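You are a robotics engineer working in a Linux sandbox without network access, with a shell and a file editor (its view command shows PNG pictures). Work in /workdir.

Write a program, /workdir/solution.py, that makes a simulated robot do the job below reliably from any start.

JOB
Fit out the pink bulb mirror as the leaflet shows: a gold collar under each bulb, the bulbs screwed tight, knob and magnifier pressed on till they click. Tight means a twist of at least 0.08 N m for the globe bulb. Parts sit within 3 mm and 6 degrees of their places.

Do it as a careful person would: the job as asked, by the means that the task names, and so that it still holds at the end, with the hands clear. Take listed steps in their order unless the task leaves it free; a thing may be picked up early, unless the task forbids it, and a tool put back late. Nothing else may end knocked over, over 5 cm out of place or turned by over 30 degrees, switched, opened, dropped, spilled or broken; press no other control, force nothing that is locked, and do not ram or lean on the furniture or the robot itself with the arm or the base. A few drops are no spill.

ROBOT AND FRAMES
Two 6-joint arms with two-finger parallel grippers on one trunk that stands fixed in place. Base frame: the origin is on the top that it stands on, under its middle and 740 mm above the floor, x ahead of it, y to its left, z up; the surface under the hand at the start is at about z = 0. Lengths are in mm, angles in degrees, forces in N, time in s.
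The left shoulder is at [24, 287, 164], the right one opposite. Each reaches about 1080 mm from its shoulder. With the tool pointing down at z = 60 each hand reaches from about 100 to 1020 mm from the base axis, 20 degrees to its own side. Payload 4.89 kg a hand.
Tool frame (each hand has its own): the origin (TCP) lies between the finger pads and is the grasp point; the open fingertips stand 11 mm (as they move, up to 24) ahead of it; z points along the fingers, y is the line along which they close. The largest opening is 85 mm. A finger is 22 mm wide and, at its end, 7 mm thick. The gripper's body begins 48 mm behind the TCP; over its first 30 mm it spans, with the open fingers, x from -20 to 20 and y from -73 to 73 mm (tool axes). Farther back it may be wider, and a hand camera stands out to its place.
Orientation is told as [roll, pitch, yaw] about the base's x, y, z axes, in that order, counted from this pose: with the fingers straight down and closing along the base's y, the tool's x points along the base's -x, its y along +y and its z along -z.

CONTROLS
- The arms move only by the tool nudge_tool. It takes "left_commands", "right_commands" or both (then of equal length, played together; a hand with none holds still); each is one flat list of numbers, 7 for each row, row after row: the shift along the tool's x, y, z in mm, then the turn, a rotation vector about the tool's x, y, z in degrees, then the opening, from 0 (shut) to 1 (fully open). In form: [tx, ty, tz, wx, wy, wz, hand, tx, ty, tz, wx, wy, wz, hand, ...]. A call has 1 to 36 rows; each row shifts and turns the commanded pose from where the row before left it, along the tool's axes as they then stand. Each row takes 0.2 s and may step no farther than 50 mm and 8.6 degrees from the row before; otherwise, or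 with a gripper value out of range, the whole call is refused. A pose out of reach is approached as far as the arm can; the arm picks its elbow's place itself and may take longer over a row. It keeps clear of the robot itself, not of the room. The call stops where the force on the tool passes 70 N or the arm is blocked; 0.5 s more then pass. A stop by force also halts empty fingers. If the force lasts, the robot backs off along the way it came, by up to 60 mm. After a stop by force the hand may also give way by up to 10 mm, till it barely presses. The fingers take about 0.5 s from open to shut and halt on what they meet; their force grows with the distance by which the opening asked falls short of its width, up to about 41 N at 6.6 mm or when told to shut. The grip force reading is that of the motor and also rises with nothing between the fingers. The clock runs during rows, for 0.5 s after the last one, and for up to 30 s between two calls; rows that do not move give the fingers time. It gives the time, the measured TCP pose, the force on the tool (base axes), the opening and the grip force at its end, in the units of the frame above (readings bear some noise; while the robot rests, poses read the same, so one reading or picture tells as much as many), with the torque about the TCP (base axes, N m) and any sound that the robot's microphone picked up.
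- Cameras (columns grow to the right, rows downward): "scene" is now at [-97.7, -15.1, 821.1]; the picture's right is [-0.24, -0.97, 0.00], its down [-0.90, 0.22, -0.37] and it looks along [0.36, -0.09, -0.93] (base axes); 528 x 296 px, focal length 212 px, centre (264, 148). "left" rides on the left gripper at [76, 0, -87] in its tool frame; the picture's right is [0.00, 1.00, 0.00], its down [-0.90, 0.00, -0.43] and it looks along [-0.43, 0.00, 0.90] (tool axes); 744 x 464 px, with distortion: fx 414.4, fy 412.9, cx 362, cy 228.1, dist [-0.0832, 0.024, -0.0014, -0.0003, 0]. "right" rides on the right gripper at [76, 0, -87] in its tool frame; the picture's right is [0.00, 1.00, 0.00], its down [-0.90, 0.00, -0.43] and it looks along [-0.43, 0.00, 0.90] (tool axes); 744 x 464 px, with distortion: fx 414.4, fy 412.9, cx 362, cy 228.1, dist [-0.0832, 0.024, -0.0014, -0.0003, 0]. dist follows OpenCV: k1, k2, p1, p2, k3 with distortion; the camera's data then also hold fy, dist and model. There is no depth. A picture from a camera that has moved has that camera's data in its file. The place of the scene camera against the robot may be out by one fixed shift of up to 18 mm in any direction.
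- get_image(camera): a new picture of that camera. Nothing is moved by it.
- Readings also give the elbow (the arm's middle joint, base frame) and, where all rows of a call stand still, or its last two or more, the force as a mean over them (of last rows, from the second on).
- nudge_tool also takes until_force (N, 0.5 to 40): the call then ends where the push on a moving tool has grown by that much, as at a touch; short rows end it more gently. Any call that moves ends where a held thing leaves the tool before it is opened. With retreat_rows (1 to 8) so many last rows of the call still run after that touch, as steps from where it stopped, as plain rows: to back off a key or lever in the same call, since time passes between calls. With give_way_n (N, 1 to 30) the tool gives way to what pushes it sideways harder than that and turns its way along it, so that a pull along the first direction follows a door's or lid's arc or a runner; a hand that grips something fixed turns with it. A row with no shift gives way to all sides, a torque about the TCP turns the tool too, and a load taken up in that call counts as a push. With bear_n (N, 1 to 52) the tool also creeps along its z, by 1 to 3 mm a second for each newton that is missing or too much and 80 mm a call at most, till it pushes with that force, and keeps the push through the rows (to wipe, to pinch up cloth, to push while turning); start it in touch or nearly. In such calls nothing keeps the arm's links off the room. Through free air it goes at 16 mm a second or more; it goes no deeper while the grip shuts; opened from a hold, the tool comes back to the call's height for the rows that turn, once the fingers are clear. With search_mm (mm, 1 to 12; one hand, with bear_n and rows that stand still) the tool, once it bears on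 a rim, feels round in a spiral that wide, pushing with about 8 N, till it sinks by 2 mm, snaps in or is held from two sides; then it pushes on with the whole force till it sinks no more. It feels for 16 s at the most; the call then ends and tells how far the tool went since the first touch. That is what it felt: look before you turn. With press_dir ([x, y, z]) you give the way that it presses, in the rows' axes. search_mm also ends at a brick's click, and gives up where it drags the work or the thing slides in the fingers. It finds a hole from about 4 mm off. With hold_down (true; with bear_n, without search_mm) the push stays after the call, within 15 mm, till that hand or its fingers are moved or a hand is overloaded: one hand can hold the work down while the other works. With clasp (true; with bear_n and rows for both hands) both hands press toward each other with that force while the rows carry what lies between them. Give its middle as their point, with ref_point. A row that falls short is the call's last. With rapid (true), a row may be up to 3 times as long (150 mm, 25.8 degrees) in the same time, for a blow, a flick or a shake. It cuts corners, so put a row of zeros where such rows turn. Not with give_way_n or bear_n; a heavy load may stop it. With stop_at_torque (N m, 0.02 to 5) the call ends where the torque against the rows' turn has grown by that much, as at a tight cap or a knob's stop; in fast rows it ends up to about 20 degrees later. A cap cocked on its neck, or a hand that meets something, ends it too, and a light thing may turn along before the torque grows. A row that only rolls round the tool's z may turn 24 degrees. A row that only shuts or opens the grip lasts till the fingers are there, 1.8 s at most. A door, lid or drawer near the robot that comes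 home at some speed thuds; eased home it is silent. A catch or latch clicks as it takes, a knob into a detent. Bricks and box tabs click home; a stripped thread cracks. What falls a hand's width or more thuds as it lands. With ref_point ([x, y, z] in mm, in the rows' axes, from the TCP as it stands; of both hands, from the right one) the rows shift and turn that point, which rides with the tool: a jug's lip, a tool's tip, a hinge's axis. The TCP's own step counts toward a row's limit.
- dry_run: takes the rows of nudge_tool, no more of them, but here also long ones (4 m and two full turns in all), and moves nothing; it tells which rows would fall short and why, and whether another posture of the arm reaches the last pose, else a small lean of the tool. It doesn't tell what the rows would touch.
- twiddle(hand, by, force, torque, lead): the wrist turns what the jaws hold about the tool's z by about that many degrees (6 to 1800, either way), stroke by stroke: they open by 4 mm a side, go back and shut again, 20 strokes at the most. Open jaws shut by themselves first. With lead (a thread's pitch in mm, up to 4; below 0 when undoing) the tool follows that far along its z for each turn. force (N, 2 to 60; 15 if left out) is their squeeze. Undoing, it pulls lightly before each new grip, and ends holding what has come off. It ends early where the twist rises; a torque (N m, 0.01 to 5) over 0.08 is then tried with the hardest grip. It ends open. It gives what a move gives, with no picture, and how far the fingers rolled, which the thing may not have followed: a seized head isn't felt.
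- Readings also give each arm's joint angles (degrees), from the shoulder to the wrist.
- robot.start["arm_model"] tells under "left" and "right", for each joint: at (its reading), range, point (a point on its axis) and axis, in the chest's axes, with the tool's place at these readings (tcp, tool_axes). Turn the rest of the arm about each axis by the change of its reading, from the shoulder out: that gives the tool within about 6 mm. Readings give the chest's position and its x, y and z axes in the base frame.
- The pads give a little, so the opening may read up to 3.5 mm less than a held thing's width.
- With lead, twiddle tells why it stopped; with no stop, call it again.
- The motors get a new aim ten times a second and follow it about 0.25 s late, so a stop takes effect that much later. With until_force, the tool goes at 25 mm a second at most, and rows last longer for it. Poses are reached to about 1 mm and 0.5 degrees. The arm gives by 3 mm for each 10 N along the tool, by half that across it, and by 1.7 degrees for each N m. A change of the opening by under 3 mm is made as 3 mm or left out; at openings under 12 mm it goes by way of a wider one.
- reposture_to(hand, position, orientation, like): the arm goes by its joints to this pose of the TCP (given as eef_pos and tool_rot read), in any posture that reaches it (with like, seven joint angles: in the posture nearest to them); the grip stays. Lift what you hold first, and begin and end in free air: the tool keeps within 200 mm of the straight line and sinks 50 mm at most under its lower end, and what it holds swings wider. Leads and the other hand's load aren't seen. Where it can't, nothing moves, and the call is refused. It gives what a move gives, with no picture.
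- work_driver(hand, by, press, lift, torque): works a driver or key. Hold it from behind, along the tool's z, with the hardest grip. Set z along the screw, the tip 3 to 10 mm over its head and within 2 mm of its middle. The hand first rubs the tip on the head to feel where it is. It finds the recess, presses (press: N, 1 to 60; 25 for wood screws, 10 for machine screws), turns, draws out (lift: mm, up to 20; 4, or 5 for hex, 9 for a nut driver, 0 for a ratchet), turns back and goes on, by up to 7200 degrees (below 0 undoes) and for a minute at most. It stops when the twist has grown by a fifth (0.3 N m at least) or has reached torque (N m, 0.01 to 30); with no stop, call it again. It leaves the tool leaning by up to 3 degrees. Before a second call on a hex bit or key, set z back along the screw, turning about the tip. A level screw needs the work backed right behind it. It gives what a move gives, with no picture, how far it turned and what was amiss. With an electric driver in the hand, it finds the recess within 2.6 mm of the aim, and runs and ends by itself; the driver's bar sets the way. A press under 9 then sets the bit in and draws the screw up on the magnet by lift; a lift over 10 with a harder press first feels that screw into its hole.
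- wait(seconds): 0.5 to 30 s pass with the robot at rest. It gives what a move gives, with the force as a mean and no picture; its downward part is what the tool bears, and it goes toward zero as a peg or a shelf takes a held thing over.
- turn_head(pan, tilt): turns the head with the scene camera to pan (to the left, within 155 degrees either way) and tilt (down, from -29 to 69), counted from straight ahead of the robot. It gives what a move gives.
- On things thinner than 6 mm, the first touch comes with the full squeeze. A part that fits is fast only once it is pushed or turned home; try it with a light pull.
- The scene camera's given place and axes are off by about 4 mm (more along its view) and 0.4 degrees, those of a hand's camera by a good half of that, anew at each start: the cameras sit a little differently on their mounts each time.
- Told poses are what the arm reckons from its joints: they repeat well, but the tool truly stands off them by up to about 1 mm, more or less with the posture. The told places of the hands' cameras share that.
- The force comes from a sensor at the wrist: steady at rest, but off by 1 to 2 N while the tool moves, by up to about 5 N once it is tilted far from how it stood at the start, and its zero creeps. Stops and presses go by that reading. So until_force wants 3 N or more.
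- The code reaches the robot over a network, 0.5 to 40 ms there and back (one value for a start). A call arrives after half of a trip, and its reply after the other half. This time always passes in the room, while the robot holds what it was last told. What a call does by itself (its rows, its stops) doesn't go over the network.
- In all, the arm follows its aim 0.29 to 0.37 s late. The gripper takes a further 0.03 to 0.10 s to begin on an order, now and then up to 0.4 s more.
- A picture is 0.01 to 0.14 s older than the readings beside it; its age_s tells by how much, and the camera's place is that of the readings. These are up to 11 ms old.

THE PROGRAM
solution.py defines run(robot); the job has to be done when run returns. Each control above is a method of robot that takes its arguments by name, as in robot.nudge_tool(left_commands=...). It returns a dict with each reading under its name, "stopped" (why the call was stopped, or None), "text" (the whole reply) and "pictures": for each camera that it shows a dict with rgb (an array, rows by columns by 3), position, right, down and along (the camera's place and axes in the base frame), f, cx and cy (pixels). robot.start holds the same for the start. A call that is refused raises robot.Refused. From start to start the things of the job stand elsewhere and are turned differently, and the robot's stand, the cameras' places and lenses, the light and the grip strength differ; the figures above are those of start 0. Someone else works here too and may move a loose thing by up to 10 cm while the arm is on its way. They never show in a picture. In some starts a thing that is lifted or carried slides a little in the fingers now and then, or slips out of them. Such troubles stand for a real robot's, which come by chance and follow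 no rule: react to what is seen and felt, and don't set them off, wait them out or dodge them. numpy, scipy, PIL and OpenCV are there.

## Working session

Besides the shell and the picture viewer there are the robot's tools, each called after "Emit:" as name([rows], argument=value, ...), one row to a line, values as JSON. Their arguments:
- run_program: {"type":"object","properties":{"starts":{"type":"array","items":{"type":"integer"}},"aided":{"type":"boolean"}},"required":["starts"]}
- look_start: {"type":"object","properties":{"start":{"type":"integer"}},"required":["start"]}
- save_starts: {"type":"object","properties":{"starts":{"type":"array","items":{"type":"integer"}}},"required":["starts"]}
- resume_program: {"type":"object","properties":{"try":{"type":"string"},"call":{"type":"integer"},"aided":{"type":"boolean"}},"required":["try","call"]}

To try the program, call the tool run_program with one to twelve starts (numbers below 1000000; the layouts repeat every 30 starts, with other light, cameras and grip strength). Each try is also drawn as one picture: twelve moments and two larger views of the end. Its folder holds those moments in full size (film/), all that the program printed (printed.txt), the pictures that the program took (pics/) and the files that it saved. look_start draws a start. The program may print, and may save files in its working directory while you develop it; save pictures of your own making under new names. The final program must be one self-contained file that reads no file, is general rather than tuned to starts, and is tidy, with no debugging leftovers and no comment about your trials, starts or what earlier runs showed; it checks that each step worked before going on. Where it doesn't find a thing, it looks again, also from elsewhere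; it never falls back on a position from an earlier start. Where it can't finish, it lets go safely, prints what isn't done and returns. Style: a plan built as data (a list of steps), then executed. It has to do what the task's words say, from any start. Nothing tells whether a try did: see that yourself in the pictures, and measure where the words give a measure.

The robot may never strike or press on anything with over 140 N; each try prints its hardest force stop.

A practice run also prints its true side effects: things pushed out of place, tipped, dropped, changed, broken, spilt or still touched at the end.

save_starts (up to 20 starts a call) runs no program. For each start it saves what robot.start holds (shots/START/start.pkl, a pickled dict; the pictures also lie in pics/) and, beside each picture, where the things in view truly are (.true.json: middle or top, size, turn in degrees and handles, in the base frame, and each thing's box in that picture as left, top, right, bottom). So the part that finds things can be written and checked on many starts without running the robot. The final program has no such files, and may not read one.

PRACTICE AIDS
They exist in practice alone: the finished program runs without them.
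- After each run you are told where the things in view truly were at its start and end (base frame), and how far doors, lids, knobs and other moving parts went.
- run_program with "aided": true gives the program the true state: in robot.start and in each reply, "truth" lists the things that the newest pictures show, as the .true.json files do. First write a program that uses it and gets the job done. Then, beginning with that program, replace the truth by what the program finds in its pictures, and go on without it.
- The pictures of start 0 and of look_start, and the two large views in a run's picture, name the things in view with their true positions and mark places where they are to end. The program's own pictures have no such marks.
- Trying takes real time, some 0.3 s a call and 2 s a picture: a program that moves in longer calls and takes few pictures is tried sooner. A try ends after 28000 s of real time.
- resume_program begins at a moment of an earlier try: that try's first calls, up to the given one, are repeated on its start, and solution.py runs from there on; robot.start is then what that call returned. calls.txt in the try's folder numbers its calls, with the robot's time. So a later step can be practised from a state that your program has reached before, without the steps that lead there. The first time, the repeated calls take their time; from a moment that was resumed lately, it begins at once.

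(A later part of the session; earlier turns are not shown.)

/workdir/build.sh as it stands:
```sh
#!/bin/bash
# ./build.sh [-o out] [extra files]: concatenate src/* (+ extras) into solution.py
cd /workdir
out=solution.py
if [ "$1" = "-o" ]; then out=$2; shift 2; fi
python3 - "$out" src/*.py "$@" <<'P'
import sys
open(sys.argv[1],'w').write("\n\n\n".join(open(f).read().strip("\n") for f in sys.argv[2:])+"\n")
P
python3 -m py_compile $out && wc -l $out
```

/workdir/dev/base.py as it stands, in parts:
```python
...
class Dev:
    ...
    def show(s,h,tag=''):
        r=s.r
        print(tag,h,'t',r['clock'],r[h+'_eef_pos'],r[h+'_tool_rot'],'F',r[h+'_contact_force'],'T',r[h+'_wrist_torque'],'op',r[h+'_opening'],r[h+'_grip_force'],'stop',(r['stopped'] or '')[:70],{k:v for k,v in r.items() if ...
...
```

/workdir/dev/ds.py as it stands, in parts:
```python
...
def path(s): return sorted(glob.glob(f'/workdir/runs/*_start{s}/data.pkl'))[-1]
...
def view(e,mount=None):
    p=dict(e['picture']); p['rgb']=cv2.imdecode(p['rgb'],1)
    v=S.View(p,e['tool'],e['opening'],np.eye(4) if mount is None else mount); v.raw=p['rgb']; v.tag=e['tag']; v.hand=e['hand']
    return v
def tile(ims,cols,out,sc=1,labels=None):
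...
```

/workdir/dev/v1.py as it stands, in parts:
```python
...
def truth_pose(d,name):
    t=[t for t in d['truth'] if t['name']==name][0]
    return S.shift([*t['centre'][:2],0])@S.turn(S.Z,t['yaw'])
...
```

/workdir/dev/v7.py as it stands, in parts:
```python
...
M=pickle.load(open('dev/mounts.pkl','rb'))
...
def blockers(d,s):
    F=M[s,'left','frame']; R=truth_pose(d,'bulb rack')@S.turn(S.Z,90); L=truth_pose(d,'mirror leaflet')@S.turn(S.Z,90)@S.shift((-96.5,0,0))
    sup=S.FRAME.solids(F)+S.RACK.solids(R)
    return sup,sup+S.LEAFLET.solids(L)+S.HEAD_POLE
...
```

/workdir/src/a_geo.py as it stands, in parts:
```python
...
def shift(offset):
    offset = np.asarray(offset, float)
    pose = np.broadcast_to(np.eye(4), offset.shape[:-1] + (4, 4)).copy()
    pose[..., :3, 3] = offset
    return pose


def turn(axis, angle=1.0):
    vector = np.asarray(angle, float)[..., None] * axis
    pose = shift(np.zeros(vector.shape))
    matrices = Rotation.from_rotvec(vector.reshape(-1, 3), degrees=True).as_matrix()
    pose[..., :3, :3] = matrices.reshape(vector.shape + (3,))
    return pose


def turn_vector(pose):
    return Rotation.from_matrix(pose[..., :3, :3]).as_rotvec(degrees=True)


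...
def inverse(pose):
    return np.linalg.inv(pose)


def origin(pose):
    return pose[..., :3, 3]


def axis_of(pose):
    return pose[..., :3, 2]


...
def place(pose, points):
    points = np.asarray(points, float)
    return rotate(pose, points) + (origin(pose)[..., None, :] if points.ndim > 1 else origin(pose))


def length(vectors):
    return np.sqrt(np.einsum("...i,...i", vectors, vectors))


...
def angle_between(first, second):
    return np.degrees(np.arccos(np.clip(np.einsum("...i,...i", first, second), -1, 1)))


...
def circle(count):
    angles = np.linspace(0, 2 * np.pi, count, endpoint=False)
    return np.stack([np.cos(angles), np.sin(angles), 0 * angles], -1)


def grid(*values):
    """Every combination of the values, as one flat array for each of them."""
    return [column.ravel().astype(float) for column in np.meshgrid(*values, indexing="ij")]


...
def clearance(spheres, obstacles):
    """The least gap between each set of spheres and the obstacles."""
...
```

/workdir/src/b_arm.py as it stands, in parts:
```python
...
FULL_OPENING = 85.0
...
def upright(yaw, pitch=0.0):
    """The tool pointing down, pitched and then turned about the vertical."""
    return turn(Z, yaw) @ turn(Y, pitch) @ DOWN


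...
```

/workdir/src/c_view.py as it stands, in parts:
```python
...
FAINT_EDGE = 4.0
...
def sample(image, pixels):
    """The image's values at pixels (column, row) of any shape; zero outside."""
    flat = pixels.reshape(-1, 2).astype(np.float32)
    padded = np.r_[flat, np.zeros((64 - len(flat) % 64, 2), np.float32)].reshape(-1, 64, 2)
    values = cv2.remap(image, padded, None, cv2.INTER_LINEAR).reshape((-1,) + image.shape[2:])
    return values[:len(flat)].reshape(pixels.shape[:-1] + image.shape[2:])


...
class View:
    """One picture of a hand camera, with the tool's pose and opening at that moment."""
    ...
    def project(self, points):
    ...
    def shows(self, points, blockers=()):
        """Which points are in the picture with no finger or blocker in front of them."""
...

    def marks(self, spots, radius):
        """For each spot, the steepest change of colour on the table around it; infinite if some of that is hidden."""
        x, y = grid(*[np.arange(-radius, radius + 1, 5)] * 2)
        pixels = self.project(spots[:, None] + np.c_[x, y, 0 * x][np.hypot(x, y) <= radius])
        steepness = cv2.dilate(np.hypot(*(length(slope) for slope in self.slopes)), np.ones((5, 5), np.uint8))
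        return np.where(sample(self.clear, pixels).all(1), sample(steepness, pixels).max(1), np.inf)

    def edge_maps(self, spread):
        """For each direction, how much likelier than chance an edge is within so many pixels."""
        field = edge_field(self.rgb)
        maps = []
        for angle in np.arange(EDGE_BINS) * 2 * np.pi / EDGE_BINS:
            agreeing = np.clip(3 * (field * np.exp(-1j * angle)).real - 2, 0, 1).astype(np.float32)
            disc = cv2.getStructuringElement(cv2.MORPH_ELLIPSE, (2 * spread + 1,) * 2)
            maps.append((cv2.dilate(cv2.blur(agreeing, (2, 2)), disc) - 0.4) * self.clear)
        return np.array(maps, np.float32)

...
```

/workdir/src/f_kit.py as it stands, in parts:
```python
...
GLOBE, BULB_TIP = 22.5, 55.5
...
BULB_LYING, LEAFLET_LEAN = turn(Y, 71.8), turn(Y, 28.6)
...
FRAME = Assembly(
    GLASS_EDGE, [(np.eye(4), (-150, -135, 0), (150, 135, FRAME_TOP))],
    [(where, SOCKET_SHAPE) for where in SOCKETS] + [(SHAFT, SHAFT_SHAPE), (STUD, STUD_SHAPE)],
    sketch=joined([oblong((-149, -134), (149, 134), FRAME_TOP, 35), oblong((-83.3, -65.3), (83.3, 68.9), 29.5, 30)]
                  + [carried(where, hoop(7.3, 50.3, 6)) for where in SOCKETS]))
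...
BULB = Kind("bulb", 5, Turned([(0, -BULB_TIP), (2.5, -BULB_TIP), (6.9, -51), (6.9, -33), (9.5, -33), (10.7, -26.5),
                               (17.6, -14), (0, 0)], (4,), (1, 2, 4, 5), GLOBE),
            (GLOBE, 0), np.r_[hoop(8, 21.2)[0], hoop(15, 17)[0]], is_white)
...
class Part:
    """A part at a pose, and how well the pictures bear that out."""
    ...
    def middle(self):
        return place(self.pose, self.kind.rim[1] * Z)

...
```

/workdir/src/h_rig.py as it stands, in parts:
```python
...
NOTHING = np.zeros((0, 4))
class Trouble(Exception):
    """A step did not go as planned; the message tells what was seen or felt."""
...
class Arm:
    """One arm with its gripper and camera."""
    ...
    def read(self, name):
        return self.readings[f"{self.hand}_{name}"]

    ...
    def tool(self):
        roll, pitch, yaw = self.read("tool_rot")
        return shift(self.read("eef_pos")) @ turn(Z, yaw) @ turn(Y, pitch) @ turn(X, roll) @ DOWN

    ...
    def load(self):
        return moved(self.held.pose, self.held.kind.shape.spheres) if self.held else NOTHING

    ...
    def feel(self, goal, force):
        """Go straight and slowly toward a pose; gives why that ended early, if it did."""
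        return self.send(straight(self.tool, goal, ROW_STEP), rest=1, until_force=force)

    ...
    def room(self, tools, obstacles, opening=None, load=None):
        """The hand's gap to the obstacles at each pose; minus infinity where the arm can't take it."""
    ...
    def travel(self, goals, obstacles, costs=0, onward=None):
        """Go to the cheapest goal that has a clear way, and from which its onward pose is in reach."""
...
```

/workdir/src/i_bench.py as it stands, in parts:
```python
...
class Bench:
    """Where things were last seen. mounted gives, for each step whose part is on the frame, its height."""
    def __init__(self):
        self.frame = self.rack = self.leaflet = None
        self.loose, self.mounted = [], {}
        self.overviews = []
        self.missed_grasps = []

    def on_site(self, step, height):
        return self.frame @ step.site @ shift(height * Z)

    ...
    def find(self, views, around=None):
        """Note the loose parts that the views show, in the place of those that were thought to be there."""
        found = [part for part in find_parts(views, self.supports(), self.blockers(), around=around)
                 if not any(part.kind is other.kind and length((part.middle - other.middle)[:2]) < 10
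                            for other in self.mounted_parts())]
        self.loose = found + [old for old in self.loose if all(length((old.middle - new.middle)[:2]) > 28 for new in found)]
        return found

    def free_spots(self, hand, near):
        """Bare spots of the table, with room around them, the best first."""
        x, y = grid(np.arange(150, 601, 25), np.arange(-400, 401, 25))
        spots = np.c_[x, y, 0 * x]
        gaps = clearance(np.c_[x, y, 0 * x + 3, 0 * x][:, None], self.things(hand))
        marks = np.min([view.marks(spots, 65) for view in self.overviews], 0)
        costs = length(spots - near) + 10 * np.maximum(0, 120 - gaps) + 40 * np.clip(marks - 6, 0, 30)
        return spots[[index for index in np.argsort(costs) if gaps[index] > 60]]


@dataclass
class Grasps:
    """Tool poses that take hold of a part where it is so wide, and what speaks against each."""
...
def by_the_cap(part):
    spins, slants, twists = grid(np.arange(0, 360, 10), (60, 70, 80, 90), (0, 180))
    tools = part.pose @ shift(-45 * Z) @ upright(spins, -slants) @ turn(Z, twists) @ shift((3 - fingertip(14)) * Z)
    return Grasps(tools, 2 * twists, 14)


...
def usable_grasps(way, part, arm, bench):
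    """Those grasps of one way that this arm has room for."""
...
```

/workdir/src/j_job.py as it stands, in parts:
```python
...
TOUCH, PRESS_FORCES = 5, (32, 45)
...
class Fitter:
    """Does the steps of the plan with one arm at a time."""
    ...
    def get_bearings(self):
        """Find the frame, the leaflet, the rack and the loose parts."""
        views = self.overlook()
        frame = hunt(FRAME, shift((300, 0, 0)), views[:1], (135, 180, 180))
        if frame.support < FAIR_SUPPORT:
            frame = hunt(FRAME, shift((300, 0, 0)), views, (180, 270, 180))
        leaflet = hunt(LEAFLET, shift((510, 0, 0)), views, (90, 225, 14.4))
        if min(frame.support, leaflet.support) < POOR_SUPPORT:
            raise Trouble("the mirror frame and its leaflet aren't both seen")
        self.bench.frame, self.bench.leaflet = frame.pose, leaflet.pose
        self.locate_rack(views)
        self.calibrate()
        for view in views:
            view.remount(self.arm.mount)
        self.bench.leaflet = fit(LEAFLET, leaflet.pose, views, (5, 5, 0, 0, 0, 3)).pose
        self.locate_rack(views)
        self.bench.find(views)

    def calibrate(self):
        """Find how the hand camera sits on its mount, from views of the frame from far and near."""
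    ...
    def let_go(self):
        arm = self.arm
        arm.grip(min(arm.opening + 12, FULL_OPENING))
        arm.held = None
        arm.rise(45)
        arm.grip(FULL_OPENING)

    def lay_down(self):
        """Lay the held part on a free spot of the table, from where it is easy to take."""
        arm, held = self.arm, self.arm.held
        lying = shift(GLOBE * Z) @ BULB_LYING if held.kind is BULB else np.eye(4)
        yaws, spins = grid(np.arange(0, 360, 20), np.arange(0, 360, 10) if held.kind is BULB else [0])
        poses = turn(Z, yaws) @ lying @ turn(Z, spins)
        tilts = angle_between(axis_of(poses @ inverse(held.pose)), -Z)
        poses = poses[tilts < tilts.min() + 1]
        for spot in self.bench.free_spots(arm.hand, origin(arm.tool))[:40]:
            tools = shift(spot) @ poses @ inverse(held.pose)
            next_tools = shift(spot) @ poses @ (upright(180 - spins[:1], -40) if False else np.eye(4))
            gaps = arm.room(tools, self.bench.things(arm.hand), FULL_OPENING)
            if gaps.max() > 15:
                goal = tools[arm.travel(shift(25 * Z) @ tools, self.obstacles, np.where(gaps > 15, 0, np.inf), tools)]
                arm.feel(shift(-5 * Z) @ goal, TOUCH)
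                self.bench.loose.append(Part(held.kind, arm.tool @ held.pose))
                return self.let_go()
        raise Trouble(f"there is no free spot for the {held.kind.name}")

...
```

View /workdir/view/a.png

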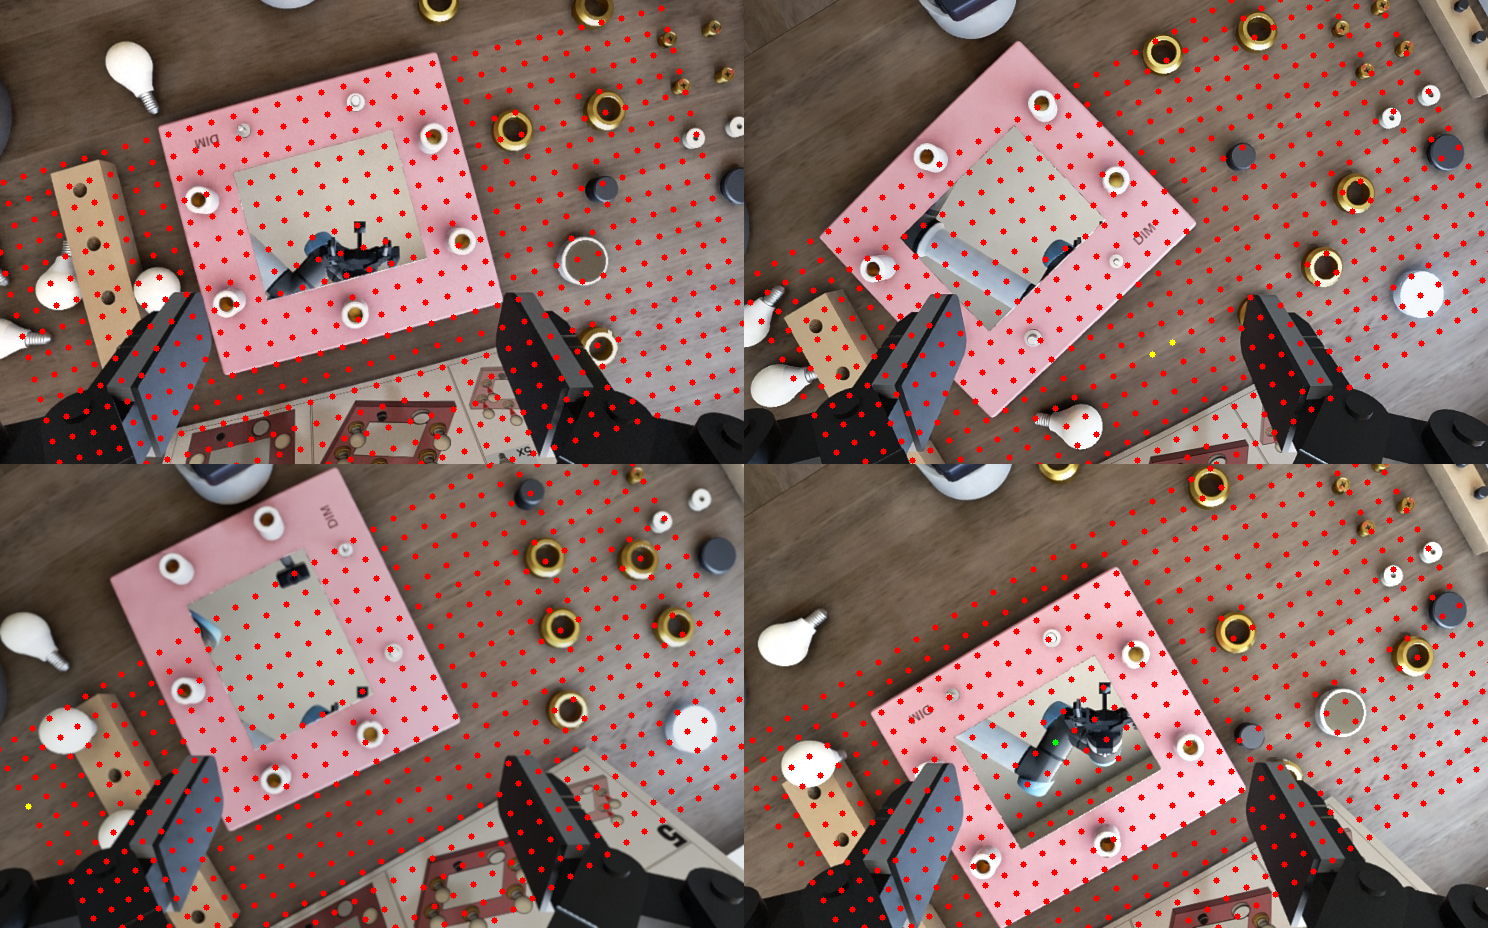

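```bash
cd /workdir && python3 - <<'E'
p='/workdir/src/c_view.py'; s=open(p).read()
old=s[s.index("    def marks("):s.index("    def edge_maps(")]
s=s.replace(old,'''    def steepness(self, points):
        """The steepest change of colour within a few pixels of each point; infinite where it doesn't show."""
        steepest = cv2.dilate(np.hypot(*(length(slope) for slope in self.slopes)), np.ones((13, 13), np.uint8))
        return np.where(self.shows(points), sample(steepest, self.project(points)), np.inf)

''')
open(p,'w').write(s)
p='/workdir/src/i_bench.py'; s=open(p).read()
old=s[s.index("    def free_spots("):s.index("@dataclass\nclass Grasps")]
s=s.replace(old,'''    def note_clutter(self, hand):
        """Note where the overviews show no bare table although nothing known is there."""
        x, y = grid(np.arange(60, 700, 8), np.arange(-500, 501, 8))
        points = np.c_[x, y, 0 * x + 8]
        marked = points[np.min([view.steepness(points) for view in self.overviews], 0) > 3 * FAINT_EDGE]
        self.clutter = marked[clearance(np.c_[marked, 0 * marked[:, 0]][:, None], self.things(hand)) > 15]

    def free_spots(self, hand, near):
        """Bare spots of the table with room around them, the best first."""
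        x, y = grid(np.arange(125, 601, 15), np.arange(-405, 406, 15))
        spots = np.c_[x, y, 0 * x]
        gaps = np.minimum(clearance(np.c_[spots + 3 * Z, 0 * x][:, None], self.things(hand)),
                          length(spots[:, None] - self.clutter).min(1, initial=np.inf))
        costs = length(spots - near) + 15 * np.maximum(0, 90 - gaps)
        return spots[[index for index in np.argsort(costs) if gaps[index] > 45]]


''')
s=s.replace("        self.overviews = []\n","        self.overviews, self.clutter = [], np.zeros((0, 3))\n")
open(p,'w').write(s)
p='/workdir/src/j_job.py'; s=open(p).read()
s=s.replace("        self.bench.find(views)\n","        self.bench.find(views)\n        self.bench.note_clutter(self.arm.hand)\n")
old=s[s.index("        lying = shift(GLOBE"):s.index("        raise Trouble(f\"there is no free spot")]
s=s.replace(old,'''        lying = shift((15, 0, GLOBE)) @ BULB_LYING if held.kind is BULB else np.eye(4)
        spun = lying @ turn(Z, np.arange(0, 360, 5))
        lying = spun[np.argmin(axis_of(spun @ inverse(held.pose))[:, 2].round(3))]
        poses, things = turn(Z, np.arange(0, 360, 20)) @ lying, self.bench.things(arm.hand)
        next_grasp = upright(0, 0) if held.kind is not BULB else inverse(lying) @ shift(origin(lying)) @ upright(0, 36)
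        for spot in self.bench.free_spots(arm.hand, origin(arm.tool))[:60]:
            tools = shift(spot) @ poses @ inverse(held.pose)
            gaps = np.minimum(arm.room(tools, things, min(arm.opening + 12, FULL_OPENING)),
                              arm.room(shift(spot) @ poses @ next_grasp, things, 2 * held.kind.shape.radius + 14, NOTHING))
            if gaps.max() > 15:
                costs = np.where(gaps > 15, 10 * np.maximum(0, 40 - gaps), np.inf)
                goal = tools[arm.travel(shift(25 * Z) @ tools, self.obstacles, costs, tools)]
                arm.feel(shift(-5 * Z) @ goal, TOUCH)
                self.bench.loose.append(Part(held.kind, arm.tool @ held.pose))
                return self.let_go()
''')
open(p,'w').write(s)
E
cat > /tmp/t.py <<'E'
import sys; sys.path.insert(0,'dev'); sys.argv=['x']
from v7 import *
ims=[]
for s in (0,5,12,23):
    d=load(s); vs=[view(e,M[s,e['hand']]) for e in d['data'] if e['tag'].startswith('survey')]
    b=S.Bench(); b.frame=M[s,'left','frame']; b.rack=truth_pose(d,'bulb rack')@S.turn(S.Z,90); b.leaflet=truth_pose(d,'mirror leaflet')@S.turn(S.Z,90)@S.shift((-96.5,0,0))
    t=time.time(); b.overviews=vs; b.find(vs); t1=time.time(); b.note_clutter('left'); print(s,len(b.loose),t1-t,time.time()-t1)
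    for kind,ways in ((S.COLLAR,S.FLAT_WAYS),(S.BULB,S.BULB_WAYS)):
        if kind is S.BULB: b.loose=[p for p in b.loose if p.kind is S.BULB]
        for p in b.loose:
            if p.kind is kind:
                t=time.time(); print(' ',kind.name,p.middle.round(),[[len(S.usable_grasps(w,p,type('A',(S.Arm,),{})(type('R',(),{'start':{}}),h),b).tools) for w in ways] for h in('left','right')],'%.1fs'%(time.time()-t))
    sp=b.free_spots('left',np.array([300,-250,0]))
    im=vs[0].raw.copy()
    for q in vs[0].project(b.clutter): cv2.circle(im,(int(q[0]),int(q[1])),2,(255,0,0),-1)
    for i,q in enumerate(vs[0].project(sp)): cv2.circle(im,(int(q[0]),int(q[1])),2,(0,255,0) if i<10 else (0,120,0),-1)
    ims.append(im)
tile(ims,2,'view/a.png',.8)
E
OMP_NUM_THREADS=1 python3 /tmp/t.py
```

```text
0 12 20.36652636528015 0.07766342163085938
  collar [497. 220.   8.] [[72, 80], [57, 64]] 0.5s
  collar [244. 188.   8.] [[169, 169], [227, 227]] 1.4s
  collar [248. 295.   8.] [[74, 74], [229, 229]] 1.1s
  collar [ 88. 147.   8.] [[137, 140], [169, 172]] 1.1s
  collar [133. 315.   8.] [[0, 0], [68, 73]] 0.4s
  bulb [ 283. -324.   21.] [[0, 0, 10, 0, 4, 0], [0, 0, 12, 0, 4, 0]] 0.7s
  bulb [ 310. -220.   22.] [[0, 0, 8, 0, 4, 0], [0, 0, 4, 0, 2, 0]] 0.7s
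  bulb [ 212. -416.   21.] [[0, 0, 69, 10, 38, 0], [0, 0, 20, 2, 14, 0]] 0.5s
  bulb [  72. -189.   22.] [[53, 53, 148, 8, 101, 0], [19, 19, 72, 4, 49, 0]] 1.0s
  bulb [ 317. -415.   21.] [[0, 0, 91, 10, 56, 0], [41, 41, 127, 8, 88, 0]] 0.9s
5 13 16.442965269088745 0.09848976135253906
  collar [406. 258.   8.] [[221, 221], [225, 225]] 1.5s
  collar [197. 252.   8.] [[63, 63], [217, 217]] 1.0s
  collar [458. 186.   8.] [[225, 225], [223, 223]] 1.5s
  collar [468.  98.   8.] [[206, 208], [203, 205]] 1.4s
  collar [169. 147.   8.] [[168, 169], [221, 222]] 1.3s
  bulb [ 325. -466.   22.] [[57, 58, 92, 0, 74, 0], [25, 26, 113, 12, 80, 0]] 1.1s
  bulb [ 473. -128.   23.] [[59, 65, 184, 18, 133, 0], [59, 65, 172, 18, 127, 0]] 1.6s
  bulb [ 273. -402.   22.] [[0, 0, 96, 0, 62, 0], [7, 7, 74, 0, 49, 0]] 0.7s
  bulb [ 200. -399.   23.] [[1, 1, 44, 1, 26, 0], [0, 0, 3, 0, 0, 0]] 0.4s
  bulb [ 433. -403.   22.] [[0, 0, 8, 2, 2, 0], [9, 9, 76, 30, 50, 0]] 0.4s
12 13 19.20275855064392 0.10114645957946777
  collar [411. 340.   8.] [[211, 211], [204, 204]] 1.4s
  collar [430. 185.   8.] [[193, 207], [193, 204]] 1.4s
  collar [272. 247.   8.] [[155, 155], [227, 227]] 1.3s
  collar [347. 223.   8.] [[209, 209], [229, 229]] 1.4s
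  collar [325. 341.   8.] [[157, 157], [214, 214]] 1.3s
  bulb [ 189. -270.   64.] [[518, 544, 1146, 0, 1165, 0], [272, 292, 571, 0, 604, 0]] 7.1s
  bulb [ 305. -270.   63.] [[655, 685, 1192, 0, 1200, 0], [474, 501, 988, 0, 988, 0]] 8.7s
  bulb [ 334. -392.   22.] [[27, 27, 125, 14, 83, 0], [6, 6, 96, 14, 60, 0]] 0.6s
  bulb [ 473. -278.   22.] [[0, 1, 0, 0, 0, 0], [0, 1, 0, 0, 0, 0]] 0.4s
  bulb [  62. -287.   23.] [[30, 34, 100, 10, 72, 0], [0, 0, 4, 0, 1, 0]] 0.6s
23 14 17.97387957572937 0.09504008293151855
  collar [319. 153.   8.] [[211, 212], [221, 222]] 1.2s
  collar [443. 316.   8.] [[227, 227], [202, 202]] 1.5s
  collar [484. 117.   8.] [[159, 182], [156, 180]] 1.3s
  collar [62. 82.  8.] [[28, 33], [40, 44]] 0.6s
  collar [169. 209.   8.] [[85, 85], [225, 225]] 1.1s
  bulb [ 558. -333.   24.] [[7, 7, 36, 0, 30, 0], [7, 7, 78, 10, 58, 0]] 0.9s
  bulb [ 218. -284.   61.] [[617, 629, 1238, 0, 1199, 0], [343, 351, 646, 0, 613, 0]] 8.7s
  bulb [  85. -274.   20.] [[3, 3, 64, 3, 38, 0], [0, 0, 15, 0, 10, 0]] 0.4s
  bulb [ 312. -258.   22.] [[0, 0, 0, 0, 2, 0], [0, 0, 0, 0, 0, 0]] 0.4s
  bulb [ 384. -378.   23.] [[0, 0, 6, 2, 2, 0], [0, 1, 32, 2, 16, 0]] 0.5s
  bulb [278.  46.  48.] [[175, 193, 440, 0, 516, 0], [188, 209, 455, 0, 526, 0]] 6.0s
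```

View /workdir/view/a.png

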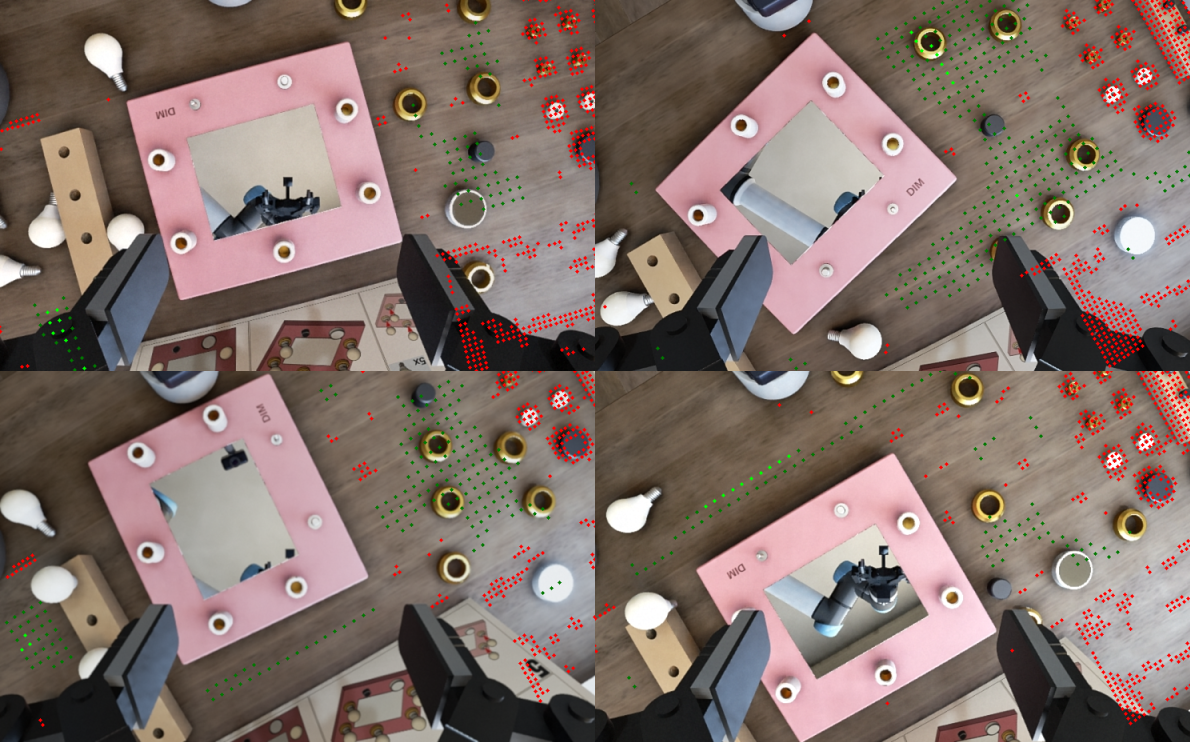

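```bash
cd /workdir && python3 - <<'E'
p='/workdir/src/c_view.py'; s=open(p).read()
s=s.replace("np.ones((13, 13), np.uint8))\n        return np.where(self.shows","np.ones((7, 7), np.uint8))\n        return np.where(self.shows")
open(p,'w').write(s)
p='/workdir/src/i_bench.py'; s=open(p).read()
s=s.replace("self.things(hand)) > 15]","self.things(hand)) > 20]")
s=s.replace("shift(-45 * Z)","shift(-46.5 * Z)")
open(p,'w').write(s)
E
cat > dev/log.py <<'E'
import pickle as _pk, time as _tm, sys as _sys, builtins as _bi, traceback as _tb
_L=open('log.txt','w',buffering=1); _st=dict(clock=0,n=0,truth=[],calls=0)
def _log(*a): _bi.print('[%4d %6.1f p%d]'%(_st['calls'],_st['clock'],_st['n']),*a,file=_L)
def print(*a): _log('PRINT',*a); _bi.print('[%.0f]'%_st['clock'],*a)
np.set_printoptions(precision=1,suppress=True,linewidth=200)
class _R:
    def __init__(s,r): s.r=r; s.start=r.start; s.Refused=r.Refused
    def __getattr__(s,n):
        f=getattr(s.r,n)
        def g(**k):
            o=f(**k); _st['calls']+=1
            if isinstance(o,dict):
                _st['clock']=o.get('clock',_st['clock']) or _st['clock']
                if n=='get_image': _st['truth']=o.get('truth',[])
                h='left' if 'left_commands' in k or k.get('hand')=='left' else 'right'
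                extra={a:b for a,b in o.items() if not a.startswith(('left','right','chest','head','clock','text','stopped','pictures','truth','arm_model'))}
                if n!='get_image' and (o.get('stopped') or extra or len(k)>1):
                    _log('  ',n,h,{a:b for a,b in k.items() if 'commands' not in a and a not in('press_dir','hand')},o[h+'_eef_pos'],'F',o[h+'_contact_force'],'op',o[h+'_opening'],(o.get('stopped') or '')[:50],extra or '')
            return o
        return g
def _look(self):
    p=dict(self.robot.get_image(camera=self.hand)['pictures'][self.hand]); v=View(p,self.tool,self.opening,self.mount)
    _st['n']+=1; v.n=_st['n']; p['rgb']=cv2.imencode('.png',p['rgb'])[1]
    _pk.dump(dict(tag='',hand=self.hand,tool=self.tool,opening=self.opening,picture=p,truth=_st['truth'],mount=self.mount,held=self.held and (self.held.kind.name,self.held.pose),bench=_dump()),open('v%03d.pkl'%v.n,'wb'))
    return v
Arm.look=_look
def _dump():
    b=_st['f'].bench
    return dict(frame=b.frame,rack=b.rack,leaflet=b.leaflet,loose=[(p.kind.name,p.pose,p.support) for p in b.loose],mounted={s.name:h for s,h in b.mounted.items()},clutter=b.clutter)
_N={'collar':'bulb collar','knob':'dimmer knob','magnifier':'round magnifier','bulb':'globe bulb'}
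def _err(kind,pose):
    c=place(pose,(0,0,{'bulb':-16.5,'knob':9.7}.get(kind.name,7)))
    ts=[t for t in _st['truth'] if t['name']==_N[kind.name]]
    if not ts: return ''
    t=min(ts,key=lambda t:length(c-t['centre'])); return 'err %s tilt %.0f/%s'%(c-t['centre'],angle_between(axis_of(pose),Z),t.get('tilt'))
def _s(x):
    if isinstance(x,Part): return '%s@%s/%.2f'%(x.kind.name,x.middle.round(),x.support)
    if isinstance(x,(Step,Kind)): return x.name
    if isinstance(x,(tuple,list)): return '('+' '.join(_s(y) for y in x)+')'
    if isinstance(x,View): return 'v%d'%x.n
    if callable(x): return getattr(x,'__name__','f')
    return str(x)
def _wrap(cls,name,after=None):
    f=getattr(cls,name)
    def g(self,*a,**k):
        t=_tm.process_time(); _log(name,*[_s(x) for x in a])
        r=f(self,*a,**k)
        if r is not None or after: _log(' ->',name,_s(r) if r is not None else '',after(self,r,*a) if after else '','cpu %.1f'%(_tm.process_time()-t))
        return r
    g.__name__=name; setattr(cls,name,g)
_wrap(Fitter,'use'); _wrap(Fitter,'take',lambda s,r,*a:'op %.1f axis %s'%(s.arm.opening,axis_of(s.arm.held.pose)*10)); _wrap(Fitter,'lay_down'); _wrap(Fitter,'set_on'); _wrap(Fitter,'choose'); _wrap(Fitter,'back_off'); _wrap(Fitter,'hunt_frame')
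_wrap(Fitter,'inspect',lambda s,r,*a:_err(r.kind,r.pose) if r else 'GONE')
for _n in('get_bearings','survey'): _wrap(Fitter,_n,lambda s,r:_s(s.bench.loose)+' rack %s leaflet %s'%(s.bench.rack is not None and origin(s.bench.rack),origin(s.bench.leaflet)))
_wrap(Fitter,'calibrate',lambda s,r:'%s %s'%(origin(s.arm.mount),turn_vector(s.arm.mount)))
_wrap(Fitter,'confirm',lambda s,r,st,*a:'h %.1f %s'%(s.bench.mounted[st],_err(st.kind,s.bench.on_site(st,s.bench.mounted[st]))))
_refit=refit
def refit(shape,pose,views,*a,**k):
    r=_refit(shape,pose,views,*a,**k); _log('     refit','FRAME' if shape is FRAME else 'part',origin(r.pose)-origin(pose),'s %.2f n %d'%(r.support,r.points)); return r
_fh=fit_held
def fit_held(part,view):
    r=_fh(part,view); _log('   held',origin(r.pose),'moved',origin(r.pose)-origin(part.pose),'%.1f deg'%angle_between(axis_of(r.pose),axis_of(part.pose)),'s %.2f'%r.support,_err(r.kind,view.tool@r.pose)); return r
_init=Fitter.__init__
def _i(self,robot): _init(self,robot); _st['f']=self
Fitter.__init__=_i
_run=run
def run(robot):
    t=_tm.time()
    try: _run(_R(robot))
    except Exception: _log(_tb.format_exc()); raise
    _log('END real %.0f cpu %.0f'%(_tm.time()-t,_tm.process_time()))
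E
./build.sh dev/log.py
```

```text
1661 solution.py
```

Emit:
run_program(starts=[0,12,23], aided=true)

```text
start 0: the program crashed; ended at 12 s after 5 calls; force stops 0; side effects: none; picture: runs/013_start0/film.png
truly, at the start (base frame, mm): mirror frame middle [280.0, -25.0, 26.0], turned -90.0 degrees; bulb collar middle [247.0, 295.0, 7.0], turned -74.0 degrees; bulb collar middle [133.0, 314.0, 7.0], turned 39.0 degrees; bulb collar middle [497.0, 220.0, 7.0], turned 104.0 degrees; bulb collar middle [87.0, 147.0, 7.0], turned -29.0 degrees; bulb collar middle [243.0, 187.0, 7.0], turned -36.0 degrees; globe bulb middle [87.0, -187.0, 17.0], turned 41.0 degrees; globe bulb middle [267.0, -320.0, 17.0], turned -162.0 degrees; globe bulb middle [324.0, -225.0, 17.0], turned -35.0 degrees; globe bulb middle [322.0, -399.0, 17.0], turned 40.0 degrees; dimmer knob middle [330.0, 266.0, 10.0], turned 37.0 degrees; round magnifier middle [399.0, 226.0, 7.0], turned -79.0 degrees; mirror leaflet middle [562.0, -48.0, 133.0], turned -90.0 degrees; bulb rack middle [305.0, -270.0, 15.0], turned -90.0 degrees; grommet cover middle [367.0, 425.0, 7.0], turned -90.0 degrees
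truly, at the end (base frame, mm): mirror frame middle [280.0, -25.0, 26.0], turned -90.0 degrees; bulb collar middle [247.0, 295.0, 7.0], turned -74.0 degrees; bulb collar middle [133.0, 314.0, 7.0], turned 39.0 degrees; bulb collar middle [497.0, 220.0, 7.0], turned 104.0 degrees; bulb collar middle [87.0, 147.0, 7.0], turned -29.0 degrees; bulb collar middle [243.0, 187.0, 7.0], turned -36.0 degrees; globe bulb middle [227.0, -411.0, 17.0], turned -13.0 degrees; globe bulb middle [87.0, -187.0, 17.0], turned 41.0 degrees; globe bulb middle [267.0, -320.0, 17.0], turned -162.0 degrees; globe bulb middle [324.0, -225.0, 17.0], turned -35.0 degrees; globe bulb middle [322.0, -399.0, 17.0], turned 40.0 degrees; dimmer knob middle [330.0, 266.0, 10.0], turned 37.0 degrees; round magnifier middle [399.0, 226.0, 7.0], turned -79.0 degrees; grommet cover middle [367.0, 425.0, 7.0], turned -90.0 degrees; mirror leaflet middle [562.0, -48.0, 133.0], turned -90.0 degrees; cable grommet middle [387.0, 505.0, 10.0], turned -90.0 degrees
Traceback (most recent call last):
  File "solution.py", line 1659, in run
    try: _run(_R(robot))
         ~~~~^^^^^^^^^^^
  File "solution.py", line 1582, in run
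    fitter.attempt("first look", fitter.get_bearings)
    ~~~~~~~~~~~~~~^^^^^^^^^^^^^^^^^^^^^^^^^^^^^^^^^^^
  File "solution.py", line 1528, in attempt
    return action()
  File "solution.py", line 1638, in g
    r=f(self,*a,**k)
  File "solution.py", line 1226, in get_bearings
    views = self.overlook()
  File "solution.py", line 1217, in overlook
    views.append(self.look_at(spot, SURVEY_DISTANCE, unlike=earlier))
                 ~~~~~~~~~~~~^^^^^^^^^^^^^^^^^^^^^^^^^^^^^^^^^^^^^^^
  File "solution.py", line 1188, in look_at
    return self.arm.look_at(spot, distance, self.obstacles, **options)
           ~~~~~~~~~~~~~~~~^^^^^^^^^^^^^^^^^^^^^^^^^^^^^^^^^^^^^^^^^^^
  File "solution.py", line 1024, in look_at
    self.travel(tools, obstacles, costs)
    ~~~~~~~~~~~^^^^^^^^^^^^^^^^^^^^^^^^^
  File "solution.py", line 1011, in travel
    if way is not None and self.allowed(way if onward is None else np.r_[way, [onward[index]]]):
                           ~~~~~~~~~~~~^^^^^^^^^^^^^^^^^^^^^^^^^^^^^^^^^^^^^^^^^^^^^^^^^^^^^^^^
  File "solution.py", line 1004, in allowed
    return f"{self.hand} hand would fall short" not in self.robot.dry_run(**self.commands(stations))
                                                       ~~~~~~~~~~~~~~~~~~^^^^^^^^^^^^^^^^^^^^^^^^^^^
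  File "solution.py", line 1609, in g
    _log('  ',n,h,{a:b for a,b in k.items() if 'commands' not in a and a not in('press_dir','hand')},o[h+'_eef_pos'],'F',o[h+'_contact_force'],'op',o[h+'_opening'],(o.get('stopped') or '')[:50],extra or '')
                                                                                                     ~^^^^^^^^^^^^^^
KeyError: 'left_eef_pos'

start 12: the program crashed; ended at 12 s after 5 calls; force stops 0; side effects: none; picture: runs/013_start12/film.png
truly, at the start (base frame, mm): mirror frame middle [219.0, -50.0, 26.0], turned 176.0 degrees; bulb collar middle [347.0, 223.0, 7.0], turned -83.0 degrees; bulb collar middle [430.0, 185.0, 7.0], turned 138.0 degrees; bulb collar middle [272.0, 248.0, 7.0], turned -118.0 degrees; bulb collar middle [326.0, 342.0, 7.0], turned -90.0 degrees; bulb collar middle [412.0, 340.0, 7.0], turned 100.0 degrees; globe bulb middle [189.0, -270.0, 46.0], turned -90.0 degrees; globe bulb middle [346.0, -381.0, 17.0], turned 7.0 degrees; globe bulb middle [305.0, -270.0, 46.0], turned -90.0 degrees; globe bulb middle [467.0, -292.0, 17.0], turned -82.0 degrees; dimmer knob middle [203.0, 268.0, 10.0], turned -139.0 degrees; round magnifier middle [521.0, 300.0, 7.0], turned 110.0 degrees; mirror leaflet middle [574.0, -25.0, 133.0], turned -90.0 degrees; grommet cover middle [367.0, 425.0, 7.0], turned -90.0 degrees; nylon roller middle [302.0, 390.0, 4.0], turned -90.0 degrees; bulb rack middle [305.0, -270.0, 15.0], turned -90.0 degrees
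truly, at the end (base frame, mm): mirror frame middle [219.0, -50.0, 26.0], turned 176.0 degrees; bulb collar middle [347.0, 223.0, 7.0], turned -83.0 degrees; bulb collar middle [430.0, 185.0, 7.0], turned 138.0 degrees; bulb collar middle [272.0, 248.0, 7.0], turned -118.0 degrees; bulb collar middle [326.0, 342.0, 7.0], turned -90.0 degrees; bulb collar middle [412.0, 340.0, 7.0], turned 100.0 degrees; globe bulb middle [189.0, -270.0, 46.0], turned -90.0 degrees; globe bulb middle [346.0, -381.0, 17.0], turned 7.0 degrees; globe bulb middle [305.0, -270.0, 46.0], turned -90.0 degrees; globe bulb middle [467.0, -292.0, 17.0], turned -82.0 degrees; globe bulb middle [77.0, -283.0, 17.0], turned 46.0 degrees; dimmer knob middle [203.0, 268.0, 10.0], turned -139.0 degrees; round magnifier middle [521.0, 300.0, 7.0], turned 110.0 degrees; nylon roller middle [302.0, 390.0, 4.0], turned -90.0 degrees; grommet cover middle [367.0, 425.0, 7.0], turned -90.0 degrees; mirror leaflet middle [574.0, -25.0, 133.0], turned -90.0 degrees
Traceback (most recent call last):
  File "solution.py", line 1659, in run
    try: _run(_R(robot))
         ~~~~^^^^^^^^^^^
  File "solution.py", line 1582, in run
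    fitter.attempt("first look", fitter.get_bearings)
    ~~~~~~~~~~~~~~^^^^^^^^^^^^^^^^^^^^^^^^^^^^^^^^^^^
  File "solution.py", line 1528, in attempt
    return action()
  File "solution.py", line 1638, in g
    r=f(self,*a,**k)
  File "solution.py", line 1226, in get_bearings
    views = self.overlook()
  File "solution.py", line 1217, in overlook
    views.append(self.look_at(spot, SURVEY_DISTANCE, unlike=earlier))
                 ~~~~~~~~~~~~^^^^^^^^^^^^^^^^^^^^^^^^^^^^^^^^^^^^^^^
  File "solution.py", line 1188, in look_at
    return self.arm.look_at(spot, distance, self.obstacles, **options)
           ~~~~~~~~~~~~~~~~^^^^^^^^^^^^^^^^^^^^^^^^^^^^^^^^^^^^^^^^^^^
  File "solution.py", line 1024, in look_at
    self.travel(tools, obstacles, costs)
    ~~~~~~~~~~~^^^^^^^^^^^^^^^^^^^^^^^^^
  File "solution.py", line 1011, in travel
    if way is not None and self.allowed(way if onward is None else np.r_[way, [onward[index]]]):
                           ~~~~~~~~~~~~^^^^^^^^^^^^^^^^^^^^^^^^^^^^^^^^^^^^^^^^^^^^^^^^^^^^^^^^
  File "solution.py", line 1004, in allowed
    return f"{self.hand} hand would fall short" not in self.robot.dry_run(**self.commands(stations))
                                                       ~~~~~~~~~~~~~~~~~~^^^^^^^^^^^^^^^^^^^^^^^^^^^
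  File "solution.py", line 1609, in g
    _log('  ',n,h,{a:b for a,b in k.items() if 'commands' not in a and a not in('press_dir','hand')},o[h+'_eef_pos'],'F',o[h+'_contact_force'],'op',o[h+'_opening'],(o.get('stopped') or '')[:50],extra or '')
                                                                                                     ~^^^^^^^^^^^^^^
KeyError: 'left_eef_pos'

start 23: the program crashed; ended at 12 s after 5 calls; force stops 0; side effects: none; picture: runs/013_start23/film.png
truly, at the start (base frame, mm): mirror frame middle [330.0, -75.0, 26.0], turned -90.0 degrees; bulb collar middle [318.0, 152.0, 7.0], turned 113.0 degrees; bulb collar middle [61.0, 82.0, 7.0], turned 176.0 degrees; bulb collar middle [442.0, 315.0, 7.0], turned -90.0 degrees; bulb collar middle [168.0, 209.0, 7.0], turned -92.0 degrees; bulb collar middle [483.0, 117.0, 7.0], turned -5.0 degrees; globe bulb middle [559.0, -349.0, 17.0], turned -47.0 degrees; globe bulb middle [80.0, -258.0, 17.0], turned 141.0 degrees; globe bulb middle [327.0, -254.0, 17.0], turned -21.0 degrees; globe bulb middle [217.0, -285.0, 46.0], turned -86.0 degrees; globe bulb middle [367.0, -378.0, 17.0], turned -150.0 degrees; dimmer knob middle [421.0, 108.0, 10.0], turned -137.0 degrees; round magnifier middle [452.0, 209.0, 7.0], turned -135.0 degrees; mirror leaflet middle [624.0, -54.0, 133.0], turned -90.0 degrees; bulb rack middle [355.0, -320.0, 15.0], turned -90.0 degrees; grommet cover middle [417.0, 375.0, 7.0], turned -90.0 degrees
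truly, at the end (base frame, mm): mirror frame middle [330.0, -75.0, 26.0], turned -90.0 degrees; bulb collar middle [318.0, 152.0, 7.0], turned 113.0 degrees; bulb collar middle [61.0, 82.0, 7.0], turned 176.0 degrees; bulb collar middle [442.0, 315.0, 7.0], turned -90.0 degrees; bulb collar middle [168.0, 209.0, 7.0], turned -92.0 degrees; bulb collar middle [483.0, 117.0, 7.0], turned -5.0 degrees; globe bulb middle [559.0, -349.0, 17.0], turned -47.0 degrees; globe bulb middle [80.0, -258.0, 17.0], turned 141.0 degrees; globe bulb middle [327.0, -254.0, 17.0], turned -21.0 degrees; globe bulb middle [217.0, -285.0, 46.0], turned -86.0 degrees; globe bulb middle [367.0, -378.0, 17.0], turned -150.0 degrees; dimmer knob middle [421.0, 108.0, 10.0], turned -137.0 degrees; round magnifier middle [452.0, 209.0, 7.0], turned -135.0 degrees; grommet cover middle [417.0, 375.0, 7.0], turned -90.0 degrees; pin block middle [302.0, 460.0, 10.0], turned -90.0 degrees; cable grommet middle [437.0, 455.0, 10.0], turned -90.0 degrees
Traceback (most recent call last):
  File "solution.py", line 1659, in run
    try: _run(_R(robot))
         ~~~~^^^^^^^^^^^
  File "solution.py", line 1582, in run
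    fitter.attempt("first look", fitter.get_bearings)
    ~~~~~~~~~~~~~~^^^^^^^^^^^^^^^^^^^^^^^^^^^^^^^^^^^
  File "solution.py", line 1528, in attempt
    return action()
  File "solution.py", line 1638, in g
    r=f(self,*a,**k)
  File "solution.py", line 1226, in get_bearings
    views = self.overlook()
  File "solution.py", line 1217, in overlook
    views.append(self.look_at(spot, SURVEY_DISTANCE, unlike=earlier))
                 ~~~~~~~~~~~~^^^^^^^^^^^^^^^^^^^^^^^^^^^^^^^^^^^^^^^
  File "solution.py", line 1188, in look_at
    return self.arm.look_at(spot, distance, self.obstacles, **options)
           ~~~~~~~~~~~~~~~~^^^^^^^^^^^^^^^^^^^^^^^^^^^^^^^^^^^^^^^^^^^
  File "solution.py", line 1024, in look_at
    self.travel(tools, obstacles, costs)
    ~~~~~~~~~~~^^^^^^^^^^^^^^^^^^^^^^^^^
  File "solution.py", line 1011, in travel
    if way is not None and self.allowed(way if onward is None else np.r_[way, [onward[index]]]):
                           ~~~~~~~~~~~~^^^^^^^^^^^^^^^^^^^^^^^^^^^^^^^^^^^^^^^^^^^^^^^^^^^^^^^^
  File "solution.py", line 1004, in allowed
    return f"{self.hand} hand would fall short" not in self.robot.dry_run(**self.commands(stations))
                                                       ~~~~~~~~~~~~~~~~~~^^^^^^^^^^^^^^^^^^^^^^^^^^^
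  File "solution.py", line 1609, in g
    _log('  ',n,h,{a:b for a,b in k.items() if 'commands' not in a and a not in('press_dir','hand')},o[h+'_eef_pos'],'F',o[h+'_contact_force'],'op',o[h+'_opening'],(o.get('stopped') or '')[:50],extra or '')
                                                                                                     ~^^^^^^^^^^^^^^
KeyError: 'left_eef_pos'
```

```bash
cd /workdir && python3 - <<'E'
p='dev/log.py'; s=open(p).read()
s=s.replace("                if n!='get_image' and (","                if n=='dry_run':\n                    if extra: _log('   dry',str(extra)[:170])\n                elif n!='get_image' and (")
s=s.replace("    except Exception: _log(_tb.format_exc()); raise","    except Exception: _log(_tb.format_exc()); _bi.print('CRASH',_tb.format_exc()[-300:])")
open(p,'w').write(s)
E
./build.sh dev/log.py
```

```text
1663 solution.py
```

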